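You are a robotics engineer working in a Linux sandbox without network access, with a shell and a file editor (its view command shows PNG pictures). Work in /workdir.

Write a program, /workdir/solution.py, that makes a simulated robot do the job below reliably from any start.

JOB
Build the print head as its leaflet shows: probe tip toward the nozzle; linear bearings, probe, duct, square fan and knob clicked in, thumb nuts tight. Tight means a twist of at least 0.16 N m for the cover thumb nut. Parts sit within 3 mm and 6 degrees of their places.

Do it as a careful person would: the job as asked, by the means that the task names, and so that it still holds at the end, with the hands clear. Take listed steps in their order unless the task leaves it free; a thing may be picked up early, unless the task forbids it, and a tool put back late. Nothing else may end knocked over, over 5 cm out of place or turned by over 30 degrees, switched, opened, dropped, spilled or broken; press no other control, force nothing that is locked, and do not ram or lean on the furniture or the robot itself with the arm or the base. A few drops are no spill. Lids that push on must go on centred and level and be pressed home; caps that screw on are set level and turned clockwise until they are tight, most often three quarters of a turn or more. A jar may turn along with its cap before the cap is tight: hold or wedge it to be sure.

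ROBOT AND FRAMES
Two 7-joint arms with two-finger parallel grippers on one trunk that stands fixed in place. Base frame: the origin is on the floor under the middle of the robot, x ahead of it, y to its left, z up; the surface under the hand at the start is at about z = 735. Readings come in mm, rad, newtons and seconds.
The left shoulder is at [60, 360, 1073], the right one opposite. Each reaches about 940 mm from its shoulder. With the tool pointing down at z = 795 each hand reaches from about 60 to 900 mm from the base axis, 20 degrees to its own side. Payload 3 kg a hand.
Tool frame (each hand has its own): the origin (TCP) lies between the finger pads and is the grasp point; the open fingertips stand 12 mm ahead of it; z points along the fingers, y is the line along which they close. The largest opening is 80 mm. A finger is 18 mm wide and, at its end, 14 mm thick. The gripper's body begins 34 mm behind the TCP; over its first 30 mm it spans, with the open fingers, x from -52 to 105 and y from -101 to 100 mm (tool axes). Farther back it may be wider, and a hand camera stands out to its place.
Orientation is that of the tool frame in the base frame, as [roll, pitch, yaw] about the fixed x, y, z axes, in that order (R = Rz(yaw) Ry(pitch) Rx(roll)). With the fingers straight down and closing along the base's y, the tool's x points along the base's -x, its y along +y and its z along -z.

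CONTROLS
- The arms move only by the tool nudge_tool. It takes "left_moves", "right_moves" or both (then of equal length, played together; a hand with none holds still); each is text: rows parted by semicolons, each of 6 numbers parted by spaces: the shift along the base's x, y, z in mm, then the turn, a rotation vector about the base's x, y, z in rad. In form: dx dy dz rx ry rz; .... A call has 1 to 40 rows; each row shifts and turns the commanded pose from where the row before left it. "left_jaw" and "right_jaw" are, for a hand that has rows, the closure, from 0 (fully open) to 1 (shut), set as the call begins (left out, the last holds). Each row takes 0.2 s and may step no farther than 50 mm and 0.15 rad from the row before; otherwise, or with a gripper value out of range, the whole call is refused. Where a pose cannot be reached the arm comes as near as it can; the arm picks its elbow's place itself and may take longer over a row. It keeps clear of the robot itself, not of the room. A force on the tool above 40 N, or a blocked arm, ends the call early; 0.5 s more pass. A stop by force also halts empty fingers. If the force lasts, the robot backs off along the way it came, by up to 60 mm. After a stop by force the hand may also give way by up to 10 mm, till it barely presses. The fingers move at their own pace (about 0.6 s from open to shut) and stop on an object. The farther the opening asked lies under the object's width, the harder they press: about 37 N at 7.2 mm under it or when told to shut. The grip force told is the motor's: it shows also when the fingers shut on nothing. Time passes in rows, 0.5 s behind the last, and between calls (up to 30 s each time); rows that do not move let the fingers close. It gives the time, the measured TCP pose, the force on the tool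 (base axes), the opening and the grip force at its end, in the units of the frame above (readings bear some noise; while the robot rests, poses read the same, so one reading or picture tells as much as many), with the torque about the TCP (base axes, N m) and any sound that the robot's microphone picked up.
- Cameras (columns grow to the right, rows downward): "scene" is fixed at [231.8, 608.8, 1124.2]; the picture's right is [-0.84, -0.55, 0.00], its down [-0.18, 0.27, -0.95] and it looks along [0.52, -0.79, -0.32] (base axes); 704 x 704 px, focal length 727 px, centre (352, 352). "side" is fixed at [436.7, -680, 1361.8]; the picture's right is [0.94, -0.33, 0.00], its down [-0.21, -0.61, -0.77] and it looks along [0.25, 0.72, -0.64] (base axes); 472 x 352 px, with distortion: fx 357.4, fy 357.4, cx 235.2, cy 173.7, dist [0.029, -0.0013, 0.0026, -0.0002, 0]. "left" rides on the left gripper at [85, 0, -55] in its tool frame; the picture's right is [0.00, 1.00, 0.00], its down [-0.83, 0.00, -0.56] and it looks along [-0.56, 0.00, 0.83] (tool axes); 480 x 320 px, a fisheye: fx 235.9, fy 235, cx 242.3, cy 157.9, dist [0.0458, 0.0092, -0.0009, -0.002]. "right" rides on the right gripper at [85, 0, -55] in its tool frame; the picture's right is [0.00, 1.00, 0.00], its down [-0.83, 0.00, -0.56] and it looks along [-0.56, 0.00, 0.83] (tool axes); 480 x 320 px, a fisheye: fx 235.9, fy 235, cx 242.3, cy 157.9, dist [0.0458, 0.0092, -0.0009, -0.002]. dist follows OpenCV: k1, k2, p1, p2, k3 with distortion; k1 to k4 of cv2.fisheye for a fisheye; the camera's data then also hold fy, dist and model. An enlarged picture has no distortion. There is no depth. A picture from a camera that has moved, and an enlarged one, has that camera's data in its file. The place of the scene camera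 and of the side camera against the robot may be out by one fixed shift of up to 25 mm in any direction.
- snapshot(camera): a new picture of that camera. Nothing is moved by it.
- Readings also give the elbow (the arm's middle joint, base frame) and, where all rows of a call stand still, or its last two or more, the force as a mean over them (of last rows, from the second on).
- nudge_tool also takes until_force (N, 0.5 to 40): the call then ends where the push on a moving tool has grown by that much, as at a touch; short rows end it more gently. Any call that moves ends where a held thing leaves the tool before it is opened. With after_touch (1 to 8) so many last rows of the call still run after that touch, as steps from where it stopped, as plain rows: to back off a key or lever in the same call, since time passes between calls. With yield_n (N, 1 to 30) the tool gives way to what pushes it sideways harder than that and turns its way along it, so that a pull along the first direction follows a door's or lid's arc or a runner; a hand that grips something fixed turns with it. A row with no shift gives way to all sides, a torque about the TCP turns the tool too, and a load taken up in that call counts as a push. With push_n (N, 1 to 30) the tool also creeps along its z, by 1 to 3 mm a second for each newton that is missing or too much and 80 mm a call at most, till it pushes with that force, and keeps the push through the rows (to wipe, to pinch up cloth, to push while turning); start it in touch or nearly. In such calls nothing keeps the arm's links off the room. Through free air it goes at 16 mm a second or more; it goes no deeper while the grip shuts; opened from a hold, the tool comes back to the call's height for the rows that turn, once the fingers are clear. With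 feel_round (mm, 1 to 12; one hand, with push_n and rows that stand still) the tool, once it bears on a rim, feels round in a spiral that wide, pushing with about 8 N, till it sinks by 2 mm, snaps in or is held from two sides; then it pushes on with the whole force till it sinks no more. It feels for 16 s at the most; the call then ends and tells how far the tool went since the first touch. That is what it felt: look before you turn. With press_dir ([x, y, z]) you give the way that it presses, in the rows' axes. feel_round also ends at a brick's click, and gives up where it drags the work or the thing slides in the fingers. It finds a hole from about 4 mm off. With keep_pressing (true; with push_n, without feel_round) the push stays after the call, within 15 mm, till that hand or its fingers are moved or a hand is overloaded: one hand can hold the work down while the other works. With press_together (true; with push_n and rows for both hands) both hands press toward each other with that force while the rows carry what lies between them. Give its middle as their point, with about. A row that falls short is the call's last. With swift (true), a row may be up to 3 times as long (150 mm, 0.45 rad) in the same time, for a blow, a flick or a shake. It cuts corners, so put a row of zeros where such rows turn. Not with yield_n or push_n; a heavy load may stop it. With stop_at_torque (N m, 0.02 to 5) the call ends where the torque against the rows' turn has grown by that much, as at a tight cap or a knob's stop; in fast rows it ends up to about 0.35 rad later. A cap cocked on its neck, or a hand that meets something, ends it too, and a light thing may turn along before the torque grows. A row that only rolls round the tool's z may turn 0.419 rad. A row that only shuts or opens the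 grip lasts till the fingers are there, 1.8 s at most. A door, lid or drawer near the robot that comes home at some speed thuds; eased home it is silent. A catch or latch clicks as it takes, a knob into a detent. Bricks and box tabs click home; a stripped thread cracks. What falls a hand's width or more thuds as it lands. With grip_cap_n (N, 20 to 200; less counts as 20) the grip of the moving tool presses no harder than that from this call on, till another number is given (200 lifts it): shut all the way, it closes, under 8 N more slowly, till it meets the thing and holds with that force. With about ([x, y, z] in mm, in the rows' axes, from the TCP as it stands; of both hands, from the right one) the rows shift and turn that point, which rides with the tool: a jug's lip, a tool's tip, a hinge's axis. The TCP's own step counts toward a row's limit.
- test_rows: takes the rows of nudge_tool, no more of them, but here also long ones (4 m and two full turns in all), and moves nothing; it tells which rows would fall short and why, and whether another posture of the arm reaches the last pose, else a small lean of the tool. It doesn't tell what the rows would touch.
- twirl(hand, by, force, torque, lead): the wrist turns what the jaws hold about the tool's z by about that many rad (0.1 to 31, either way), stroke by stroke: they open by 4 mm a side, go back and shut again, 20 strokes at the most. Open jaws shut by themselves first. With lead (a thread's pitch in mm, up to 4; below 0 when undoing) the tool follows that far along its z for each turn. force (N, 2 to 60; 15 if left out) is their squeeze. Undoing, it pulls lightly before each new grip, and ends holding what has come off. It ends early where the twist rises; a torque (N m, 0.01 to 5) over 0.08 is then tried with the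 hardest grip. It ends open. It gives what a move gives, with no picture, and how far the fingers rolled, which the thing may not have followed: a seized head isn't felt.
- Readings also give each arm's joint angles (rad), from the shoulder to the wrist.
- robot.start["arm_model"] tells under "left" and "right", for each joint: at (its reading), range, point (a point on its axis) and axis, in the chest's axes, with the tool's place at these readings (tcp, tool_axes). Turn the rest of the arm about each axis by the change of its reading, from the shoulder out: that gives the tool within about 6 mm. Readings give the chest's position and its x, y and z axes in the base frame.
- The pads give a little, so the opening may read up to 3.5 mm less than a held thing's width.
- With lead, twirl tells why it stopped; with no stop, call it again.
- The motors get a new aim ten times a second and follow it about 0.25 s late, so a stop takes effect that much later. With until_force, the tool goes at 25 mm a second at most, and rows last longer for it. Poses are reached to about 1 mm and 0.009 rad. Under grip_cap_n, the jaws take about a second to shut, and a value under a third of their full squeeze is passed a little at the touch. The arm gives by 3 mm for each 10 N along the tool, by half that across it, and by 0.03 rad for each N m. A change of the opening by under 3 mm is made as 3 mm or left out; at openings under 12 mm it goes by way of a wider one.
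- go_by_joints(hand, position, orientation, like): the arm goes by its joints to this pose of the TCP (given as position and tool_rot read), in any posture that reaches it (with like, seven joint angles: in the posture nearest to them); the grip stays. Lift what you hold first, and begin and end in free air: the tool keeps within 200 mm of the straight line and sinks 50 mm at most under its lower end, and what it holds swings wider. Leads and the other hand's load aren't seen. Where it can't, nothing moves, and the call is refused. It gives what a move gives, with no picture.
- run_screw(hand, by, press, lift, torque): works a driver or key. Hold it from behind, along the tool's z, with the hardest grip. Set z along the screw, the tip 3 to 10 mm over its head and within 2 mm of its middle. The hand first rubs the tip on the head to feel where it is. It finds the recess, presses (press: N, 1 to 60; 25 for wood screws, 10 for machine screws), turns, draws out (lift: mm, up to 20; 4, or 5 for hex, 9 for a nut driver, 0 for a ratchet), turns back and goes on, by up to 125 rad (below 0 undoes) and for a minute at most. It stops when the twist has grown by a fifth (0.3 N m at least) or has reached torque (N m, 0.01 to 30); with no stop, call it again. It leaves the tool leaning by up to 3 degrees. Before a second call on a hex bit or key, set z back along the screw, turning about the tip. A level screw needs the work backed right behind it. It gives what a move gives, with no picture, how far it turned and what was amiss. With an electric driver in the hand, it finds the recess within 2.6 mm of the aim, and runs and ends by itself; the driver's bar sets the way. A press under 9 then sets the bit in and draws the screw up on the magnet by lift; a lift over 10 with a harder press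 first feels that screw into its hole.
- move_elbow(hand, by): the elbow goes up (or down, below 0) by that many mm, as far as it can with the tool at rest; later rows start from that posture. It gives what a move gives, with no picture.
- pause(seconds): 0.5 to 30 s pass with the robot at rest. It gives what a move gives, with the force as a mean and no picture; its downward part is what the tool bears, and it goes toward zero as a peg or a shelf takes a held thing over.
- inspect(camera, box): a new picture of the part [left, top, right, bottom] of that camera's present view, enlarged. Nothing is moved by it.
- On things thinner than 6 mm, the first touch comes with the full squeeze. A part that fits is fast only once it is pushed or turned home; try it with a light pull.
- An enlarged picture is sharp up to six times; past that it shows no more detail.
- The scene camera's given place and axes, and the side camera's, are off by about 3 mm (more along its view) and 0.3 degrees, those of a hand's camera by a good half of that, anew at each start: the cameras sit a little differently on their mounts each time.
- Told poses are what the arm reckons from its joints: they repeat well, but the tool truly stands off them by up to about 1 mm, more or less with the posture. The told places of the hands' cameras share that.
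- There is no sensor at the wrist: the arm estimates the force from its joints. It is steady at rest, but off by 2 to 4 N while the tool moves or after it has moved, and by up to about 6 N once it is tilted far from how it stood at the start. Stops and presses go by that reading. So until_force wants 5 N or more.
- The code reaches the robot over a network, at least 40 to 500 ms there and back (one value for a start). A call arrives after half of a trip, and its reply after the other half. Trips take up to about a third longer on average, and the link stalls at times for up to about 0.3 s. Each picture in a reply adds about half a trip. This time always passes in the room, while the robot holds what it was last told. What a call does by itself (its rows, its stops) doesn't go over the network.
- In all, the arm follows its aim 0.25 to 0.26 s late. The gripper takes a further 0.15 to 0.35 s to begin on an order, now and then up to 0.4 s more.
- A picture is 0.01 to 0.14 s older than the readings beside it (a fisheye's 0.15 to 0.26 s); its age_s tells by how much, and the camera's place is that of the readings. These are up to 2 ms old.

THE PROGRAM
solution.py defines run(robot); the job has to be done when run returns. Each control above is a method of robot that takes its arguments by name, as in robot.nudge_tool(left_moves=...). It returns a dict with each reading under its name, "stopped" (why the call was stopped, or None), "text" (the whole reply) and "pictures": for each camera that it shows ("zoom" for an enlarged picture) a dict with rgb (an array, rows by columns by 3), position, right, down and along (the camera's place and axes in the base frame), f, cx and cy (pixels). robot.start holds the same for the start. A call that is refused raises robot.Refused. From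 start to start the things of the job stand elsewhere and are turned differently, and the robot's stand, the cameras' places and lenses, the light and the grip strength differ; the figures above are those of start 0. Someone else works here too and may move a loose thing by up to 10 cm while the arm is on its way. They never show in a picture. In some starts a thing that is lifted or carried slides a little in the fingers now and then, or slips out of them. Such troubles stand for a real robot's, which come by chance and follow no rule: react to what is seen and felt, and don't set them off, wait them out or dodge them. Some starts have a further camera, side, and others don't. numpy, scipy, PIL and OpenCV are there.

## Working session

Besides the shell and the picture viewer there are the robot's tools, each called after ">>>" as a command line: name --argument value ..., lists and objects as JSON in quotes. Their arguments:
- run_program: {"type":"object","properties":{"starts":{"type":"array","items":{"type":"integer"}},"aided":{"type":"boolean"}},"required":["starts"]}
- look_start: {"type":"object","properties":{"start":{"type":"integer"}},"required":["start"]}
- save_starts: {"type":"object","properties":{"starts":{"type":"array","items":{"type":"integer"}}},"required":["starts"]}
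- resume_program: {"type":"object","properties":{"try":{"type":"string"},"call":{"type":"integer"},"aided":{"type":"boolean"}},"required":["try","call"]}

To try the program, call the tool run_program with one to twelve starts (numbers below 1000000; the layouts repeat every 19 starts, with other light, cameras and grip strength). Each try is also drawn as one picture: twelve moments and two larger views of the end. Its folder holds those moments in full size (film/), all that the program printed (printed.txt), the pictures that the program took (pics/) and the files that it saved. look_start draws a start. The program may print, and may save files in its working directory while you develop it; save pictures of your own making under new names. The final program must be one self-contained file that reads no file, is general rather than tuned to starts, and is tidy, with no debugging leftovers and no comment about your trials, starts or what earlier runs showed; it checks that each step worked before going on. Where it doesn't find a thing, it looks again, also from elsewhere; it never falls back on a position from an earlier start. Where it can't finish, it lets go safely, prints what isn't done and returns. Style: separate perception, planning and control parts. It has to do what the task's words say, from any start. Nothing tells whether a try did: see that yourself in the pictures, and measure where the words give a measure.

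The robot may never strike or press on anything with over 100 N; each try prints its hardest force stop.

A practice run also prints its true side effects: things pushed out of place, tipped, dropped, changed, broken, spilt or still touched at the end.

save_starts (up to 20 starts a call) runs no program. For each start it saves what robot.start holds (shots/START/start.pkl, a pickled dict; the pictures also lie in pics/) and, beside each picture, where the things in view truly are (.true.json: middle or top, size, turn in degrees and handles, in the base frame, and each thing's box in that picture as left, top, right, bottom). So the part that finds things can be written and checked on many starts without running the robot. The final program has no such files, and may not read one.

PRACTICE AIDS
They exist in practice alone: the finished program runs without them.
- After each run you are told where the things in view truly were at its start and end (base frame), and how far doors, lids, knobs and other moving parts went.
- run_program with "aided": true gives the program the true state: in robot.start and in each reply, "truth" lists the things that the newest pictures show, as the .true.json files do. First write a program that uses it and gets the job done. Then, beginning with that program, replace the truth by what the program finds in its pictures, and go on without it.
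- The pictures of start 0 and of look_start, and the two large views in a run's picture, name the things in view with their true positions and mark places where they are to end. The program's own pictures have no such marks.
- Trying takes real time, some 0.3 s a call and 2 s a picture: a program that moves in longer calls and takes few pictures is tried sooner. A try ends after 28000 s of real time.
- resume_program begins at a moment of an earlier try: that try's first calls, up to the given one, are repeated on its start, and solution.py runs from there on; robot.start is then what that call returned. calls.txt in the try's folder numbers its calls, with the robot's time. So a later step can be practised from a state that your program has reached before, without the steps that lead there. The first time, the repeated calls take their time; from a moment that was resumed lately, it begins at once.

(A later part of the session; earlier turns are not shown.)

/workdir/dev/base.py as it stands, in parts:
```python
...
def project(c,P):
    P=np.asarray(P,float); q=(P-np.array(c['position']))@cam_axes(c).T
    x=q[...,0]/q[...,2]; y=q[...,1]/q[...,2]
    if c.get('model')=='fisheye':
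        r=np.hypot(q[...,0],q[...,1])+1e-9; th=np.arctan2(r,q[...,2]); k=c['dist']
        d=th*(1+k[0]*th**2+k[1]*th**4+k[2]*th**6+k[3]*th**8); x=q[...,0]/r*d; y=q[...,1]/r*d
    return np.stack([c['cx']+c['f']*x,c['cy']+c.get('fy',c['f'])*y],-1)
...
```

>>> run_program --starts '[4]' --aided true

```text
start 4: the program ran to its end; ended at 322 s after 188 calls; force stops 0; side effects: none; picture: runs/005_start4/film.png
truly, at the start (base frame, mm): head carriage middle [484.0, -4.0, 767.0], turned -93.0 degrees; extruder motor middle [507.0, 171.0, 763.0], turned 69.0 degrees; extruder body middle [516.0, 261.0, 744.0], turned 164.0 degrees; drive gear middle [561.0, 123.0, 742.0], turned 178.0 degrees; idler wheel middle [354.0, 19.0, 740.0], turned 5.0 degrees; extruder cover middle [378.0, 221.0, 738.0], turned -46.0 degrees; hot end middle [622.0, -9.0, 743.0], turned 104.0 degrees; round blower middle [583.0, -195.0, 742.0], turned 97.0 degrees; cover thumb nut middle [607.0, 188.0, 741.0], turned 125.0 degrees; cover thumb nut middle [603.0, 77.0, 741.0], turned 120.0 degrees; feed knob middle [362.0, -314.0, 740.0], turned 47.0 degrees; square fan middle [504.0, -288.0, 740.0], turned 157.0 degrees; air duct middle [444.0, -146.0, 746.0], turned -62.0 degrees; bed probe middle [341.0, -84.0, 741.0], turned -109.0 degrees; linear bearing middle [298.0, -254.0, 742.0], turned -5.0 degrees; linear bearing middle [303.0, 30.0, 742.0], turned -54.0 degrees
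truly, at the end (base frame, mm): head carriage middle [484.0, -4.0, 767.0], turned -93.0 degrees; extruder motor middle [507.0, 171.0, 763.0], turned 69.0 degrees; extruder body middle [516.0, 261.0, 744.0], turned 164.0 degrees; drive gear middle [561.0, 123.0, 742.0], turned 178.0 degrees; idler wheel middle [354.0, 19.0, 740.0], turned 5.0 degrees; extruder cover middle [378.0, 221.0, 738.0], turned -46.0 degrees; hot end middle [622.0, -9.0, 743.0], turned 104.0 degrees; round blower middle [583.0, -195.0, 742.0], turned 97.0 degrees; cover thumb nut middle [607.0, 188.0, 741.0], turned 125.0 degrees; cover thumb nut middle [603.0, 77.0, 741.0], turned 120.0 degrees; feed knob middle [362.0, -314.0, 740.0], turned 47.0 degrees; square fan middle [504.0, -288.0, 740.0], turned 157.0 degrees; air duct middle [444.0, -146.0, 746.0], turned -62.0 degrees; bed probe middle [341.0, -84.0, 741.0], turned -109.0 degrees; linear bearing middle [298.0, -254.0, 742.0], turned -5.0 degrees; linear bearing middle [303.0, 30.0, 742.0], turned -54.0 degrees
SHORT [556. 280. 849.] [558.1 277.7 850.2] None ["left joints allow a turn about the tool's z of: [1.047, -5.236]"]
SHORT [418. 240. 843.] [420.8 239.4 842.2] None ["left joints allow a turn about the tool's z of: [1.92, -4.538]"]
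SHORT [661.  -9. 850.] [653.7  -2.8 850.3] None ['left hand out of reach, approached as far as the arm can: row 8 (row 8: the arm is stretched; short by 10.0 mm and 0.017 rad)', "left joints allow a turn about the tool's z of: [4.189, -1.571]"]
SHORT [381. -65. 846.] [382.4 -63.8 843.6] None ["left joints allow a turn about the tool's z of: [2.443, -4.538]"]
SHORT [ 323. -335.  845.] [ 330.6 -333.9  843.7] None ['right hand out of reach, approached as far as the arm can: row 7 (row 7: joint 4 at its end (1 is at the shoulder); short by 7.0 mm and 0.07 rad)', "right joints allow a turn about the tool's z of: [3.316, -2.269]"]
SHORT [ 484. -127.  851.] [ 476.  -125.9  851.2] None ['right hand out of reach, approached as far as the arm can: row 11 (row 11: joint 2, 7 at its end (1 is at the shoulder); short by 5.0 mm and 0.122 rad)', "right joints allow a turn about the tool's z of: [0.0, -5.76]"]
SHORT [ 259. -275.  847.] [ 285.  -268.3  846.4] None ['right hand out of reach, approached as far as the arm can: row 5 (row 5: joint 4 at its end (1 is at the shoulder); short by 3.0 mm and 0.035 rad)', "right joints allow a turn about the tool's z of: [2.793, -2.793]"]
SHORT [ 278. -215.  847.] [ 287.  -263.3  846.4] None ['right hand out of reach, approached as far as the arm can: row 2 (row 2: joint 4 at its end (1 is at the shoulder); short by 5.0 mm and 0.14 rad)', "right joints allow a turn about the tool's z of: [2.793, -2.793]"]
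SHORT [ 338. -235.  847.] [ 335.  -237.   846.5] None ['right hand out of reach, approached as far as the arm can: row 21 (row 21: joint 2, 7 at its end (1 is at the shoulder); short by 2.0 mm and 0.122 rad)', "right joints allow a turn about the tool's z of: [0.0, -5.585]"]
```

```bash
cd /workdir; ls runs/005_start4; mkdir -p data; cp runs/005_start4/parts4.pkl data/ 2>/dev/null || find . -name parts4.pkl; python3 - <<'E'
import pickle,numpy as np
from PIL import Image,ImageDraw
D=pickle.load(open('data/parts4.pkl','rb'))
print(len(D),[(i,d[0]['name']) for i,d in enumerate(D) if i%4==0])
def sheet(idx,out,cols=6,s=320):
    W=Image.new('RGB',(s*cols,s*((len(idx)+cols-1)//cols)))
    for k,i in enumerate(idx):
        im=Image.fromarray(np.clip(255*(D[i][3]['rgb']/255.)**0.7,0,255).astype('uint8')).rotate(180).resize((s,s),Image.LANCZOS); ImageDraw.Draw(im).text((2,2),str(i),fill=(255,255,0))
        W.paste(im,((k%cols)*s,(k//cols)*s))
    W.save(out)
sheet([i for i in range(24,84) if i%4!=3][:24],'pics/p1.png')
sheet([i for i in range(24,84) if i%4!=3][24:],'pics/p2.png')
E
```

```text
calls.txt
film
film.png
parts4.pkl
pics
printed.txt
solution.py
84 [(0, 'head carriage'), (4, 'head carriage'), (8, 'head carriage'), (12, 'head carriage'), (16, 'head carriage'), (20, 'head carriage'), (24, 'extruder motor'), (28, 'extruder body'), (32, 'drive gear'), (36, 'idler wheel'), (40, 'extruder cover'), (44, 'hot end'), (48, 'cover thumb nut'), (52, 'cover thumb nut'), (56, 'bed probe'), (60, 'linear bearing'), (64, 'round blower'), (68, 'feed knob'), (72, 'square fan'), (76, 'air duct'), (80, 'linear bearing')]
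```

View /workdir/pics/p1.png

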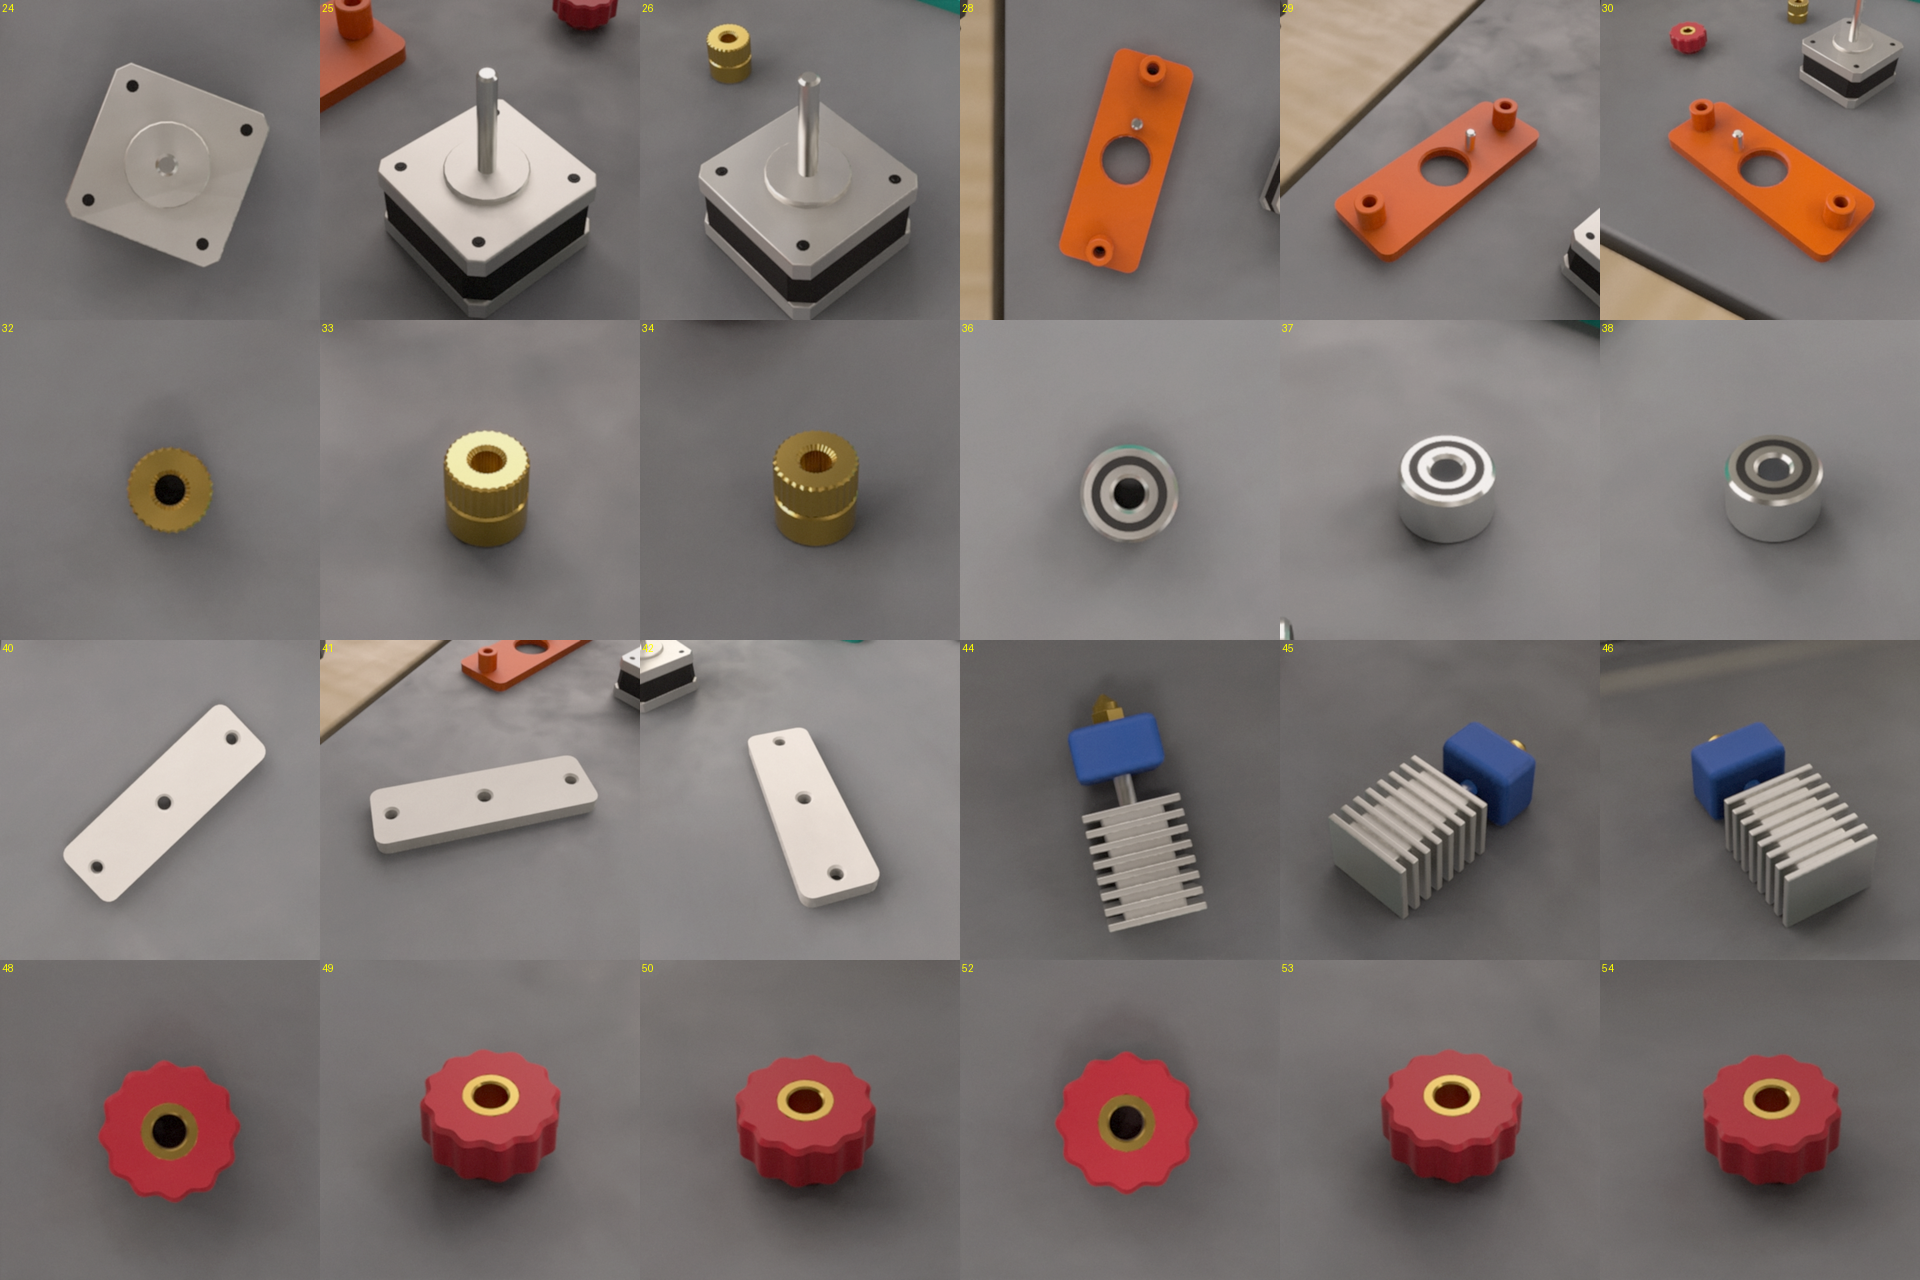

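View /workdir/pics/p2.png

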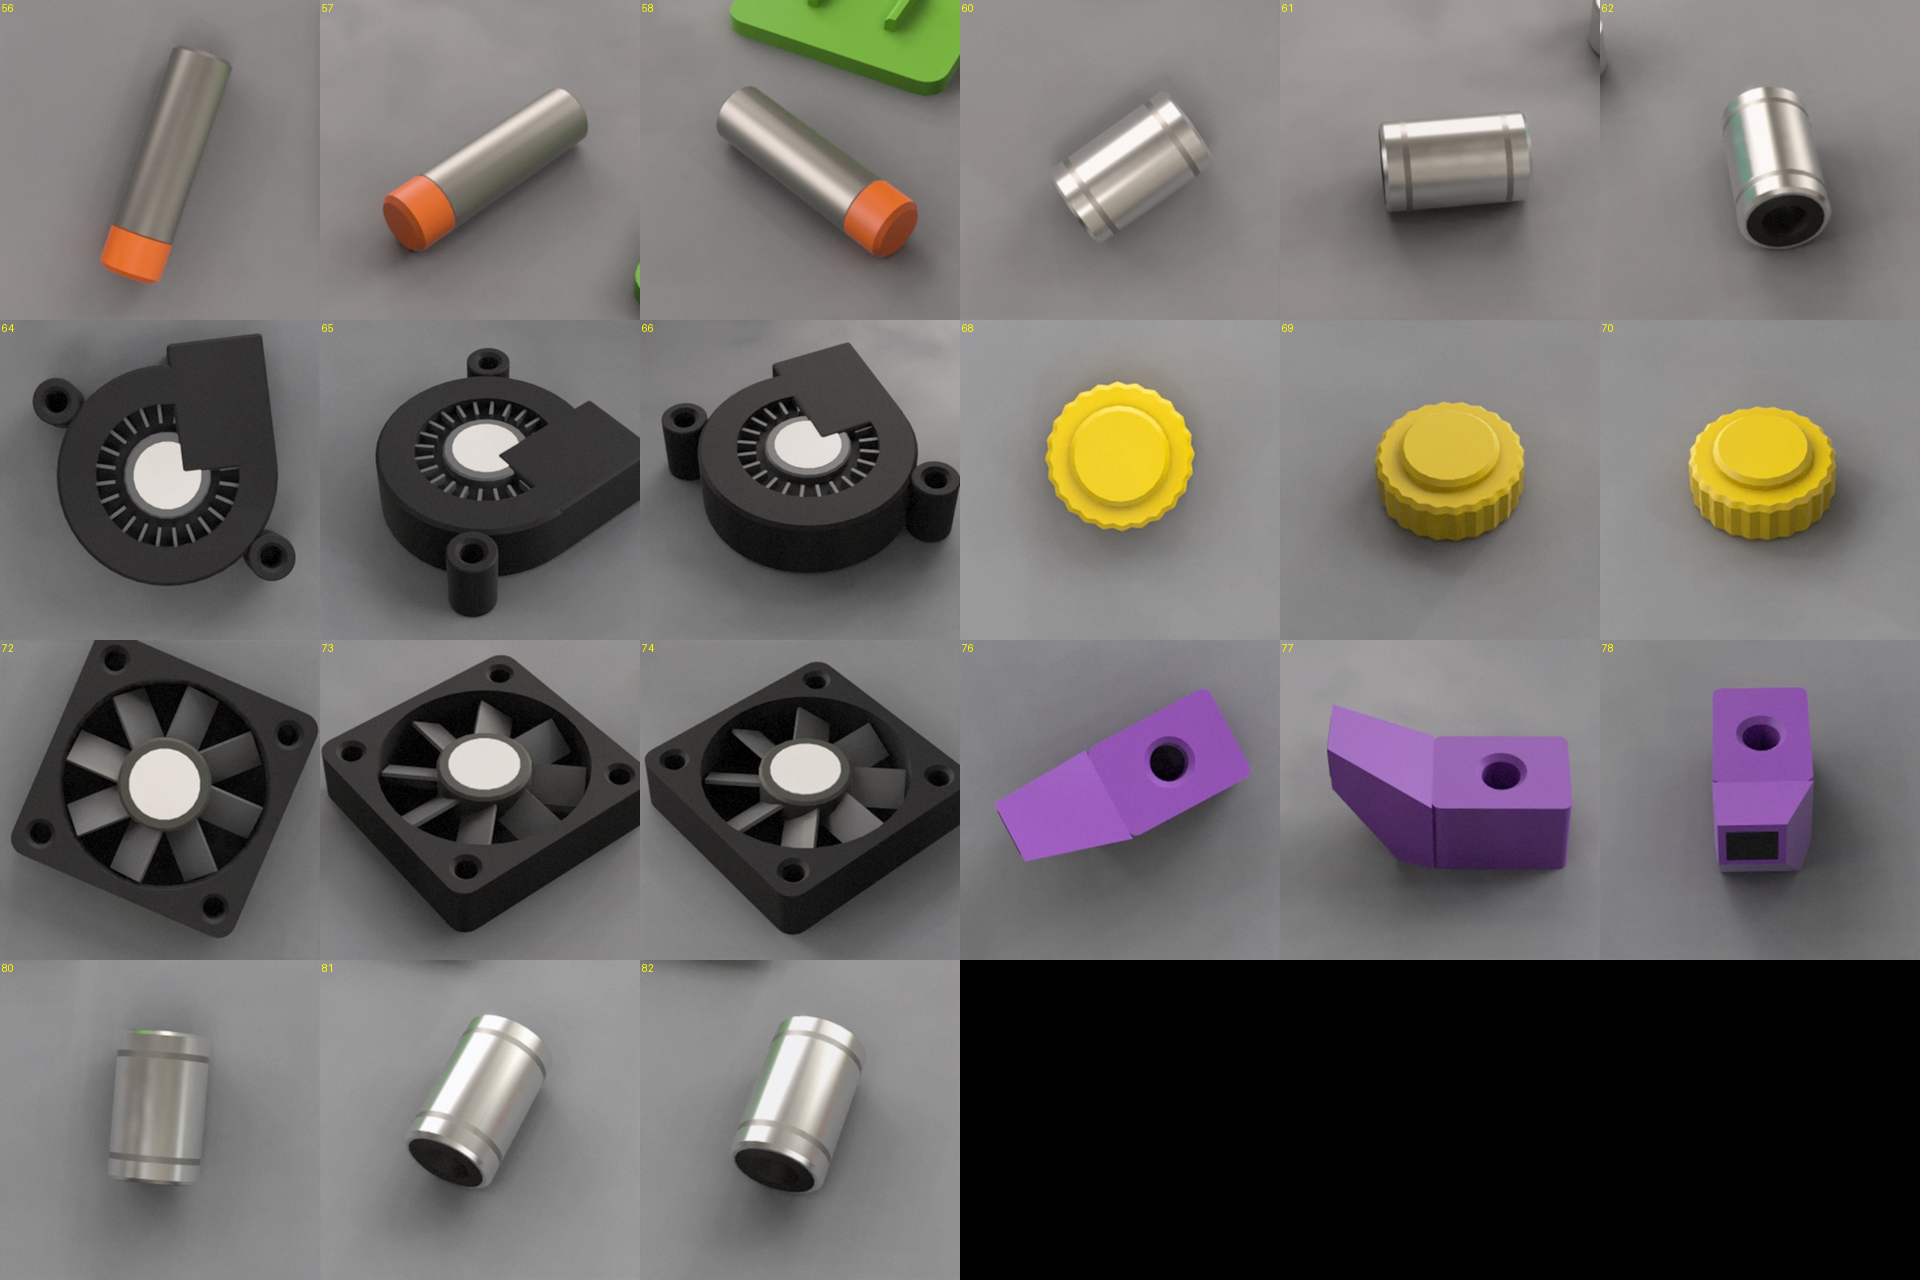

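```bash
cd /workdir; cat > dev/ortho.py <<'E'
import pickle,sys,numpy as np,cv2
sys.path.insert(0,'dev')
from base import *
def ortho(c,O,ex,ey,xr,yr,ppm,step=5,gamma=0.7,lab=''):
    xs=np.arange(xr[0],xr[1],1/ppm); ys=np.arange(yr[1],yr[0],-1/ppm)
    X,Y=np.meshgrid(xs,ys); P=np.array(O)+X[...,None]*np.array(ex)+Y[...,None]*np.array(ey)
    u=(project(c,P)-0.5).astype('float32')
    im=cv2.remap((255*(c['rgb']/255.)**gamma).astype('uint8'),u[...,0],u[...,1],cv2.INTER_CUBIC)
    ov=im.copy()
    for x in range(int(np.ceil(xr[0]/step))*step,int(xr[1]),step):
        px=int(round((x-xr[0])*ppm)); cv2.line(ov,(px,0),(px,len(ys)),(0,255,255),1); cv2.putText(im,str(x),(px-6,10),0,0.35,(255,255,0),1);cv2.putText(ov,str(x),(px-6,10),0,0.35,(255,255,0),1)
    for y in range(int(np.ceil(yr[0]/step))*step,int(yr[1]),step):
        py=int(round((yr[1]-y)*ppm)); cv2.line(ov,(0,py),(len(xs),py),(0,255,255),1); cv2.putText(im,str(y),(0,py+4),0,0.35,(255,255,0),1);cv2.putText(ov,str(y),(0,py+4),0,0.35,(255,255,0),1)
    return cv2.addWeighted(im,0.82,ov,0.18,0)
def grid(ims,cols,out):
    h=max(i.shape[0] for i in ims);w=max(i.shape[1] for i in ims)
    W=np.zeros((h*((len(ims)+cols-1)//cols),w*cols,3),'uint8')
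    for k,i in enumerate(ims): W[(k//cols)*h:(k//cols)*h+i.shape[0],(k%cols)*w:(k%cols)*w+i.shape[1]]=i
    cv2.imwrite(out,W[...,::-1])
def frame(t):
    a=np.radians(t['yaw']); return np.array([*t['centre'][:2],735.]),np.array([np.cos(a),np.sin(a),0]),np.array([-np.sin(a),np.cos(a),0])
E
python3 - <<'E'
import sys; sys.path.insert(0,'dev')
from ortho import *
D=pickle.load(open('data/parts4.pkl','rb'))
ims=[]
for i,(xr,yr) in zip(range(4),(((-70,10),(0,80)),((-10,70),(0,80)),((-70,10),(-80,0)),((-10,70),(-80,0)))):
    O,ex,ey=frame(D[i][0]); ims.append(ortho(D[i][3],O+[0,0,10],ex,ey,xr,yr,8,gamma=1))
grid(ims,2,'pics/o1.png')
print([np.round(D[i][3]['position']-frame(D[i][0])[0]) for i in range(4)])
E
```

```text
[array([ 38.,  27., 220.]), array([ 35., -33., 220.]), array([-37.,  31., 220.]), array([-41., -29., 220.])]
```

View /workdir/pics/o1.png

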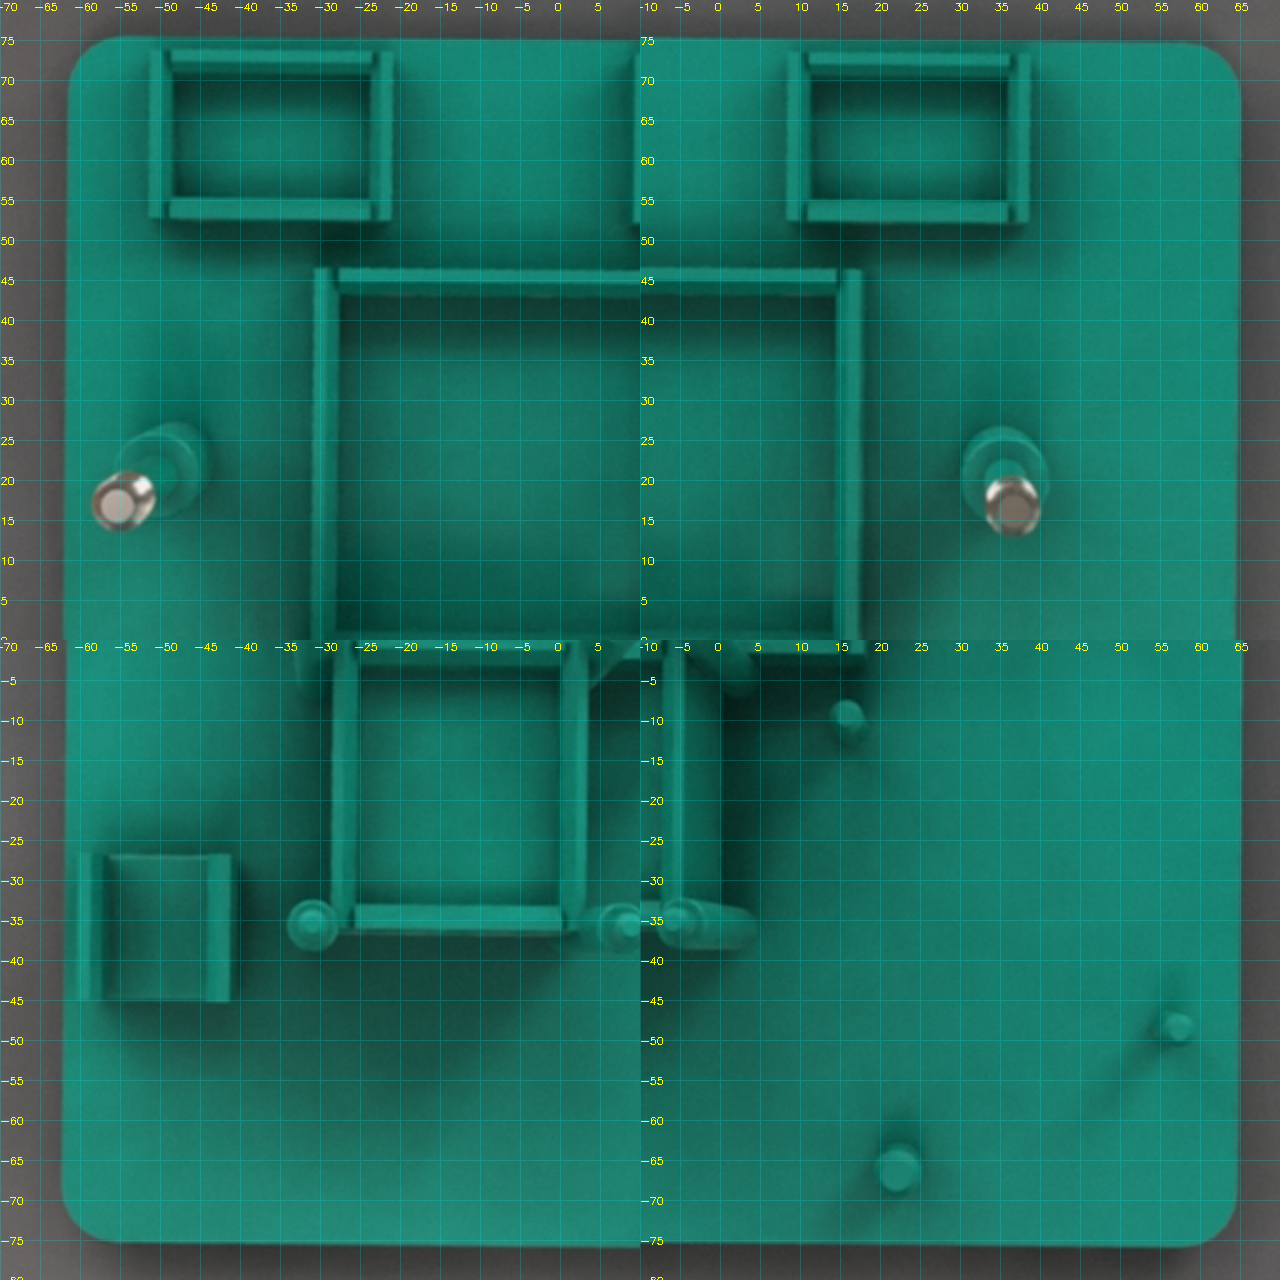

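```bash
cd /workdir; python3 - <<'E'
import sys; sys.path.insert(0,'dev')
from ortho import *
D=pickle.load(open('data/parts4.pkl','rb'))
O,ex,ey=frame(D[0][0]); O=O+1.3*ex; ez=np.array([0,0,1.])
ims=[ortho(D[8][3],O+22*ey,ex,ez,(-70,10),(-5,70),8,gamma=1),
ortho(D[10][3],O-35*ey,ex,ez,(-70,10),(-15,60),8,gamma=1),
ortho(D[14][3],O-30*ex,-ey,ez,(-10,70),(-15,60),8,gamma=1)]
grid(ims,3,'pics/o1.png')
ims=[]
for i,z,r,ppm in ((24,23,28,8),(28,8,56,4),(44,16,28,8),(64,15,32,7),(72,10,28,8),(76,16,22,10),(40,7,56,4)):
    O,ex,ey=frame(D[i][0]); ims.append(ortho(D[i][3],O+[0,0,z],ex,ey,(-r,r),(-r,r),ppm,step=5 if r<40 else 10))
O,ex,ey=frame(D[77][0]); print((D[77][3]['position']-O)@ey)
ims.append(ortho(D[77][3],O+ey*8*np.sign((D[77][3]['position']-O)@ey),ex,ez,(-22,22),(-5,39),10))
grid(ims,4,'pics/o2.png')
E
```

```text
-135.36072772633653
```

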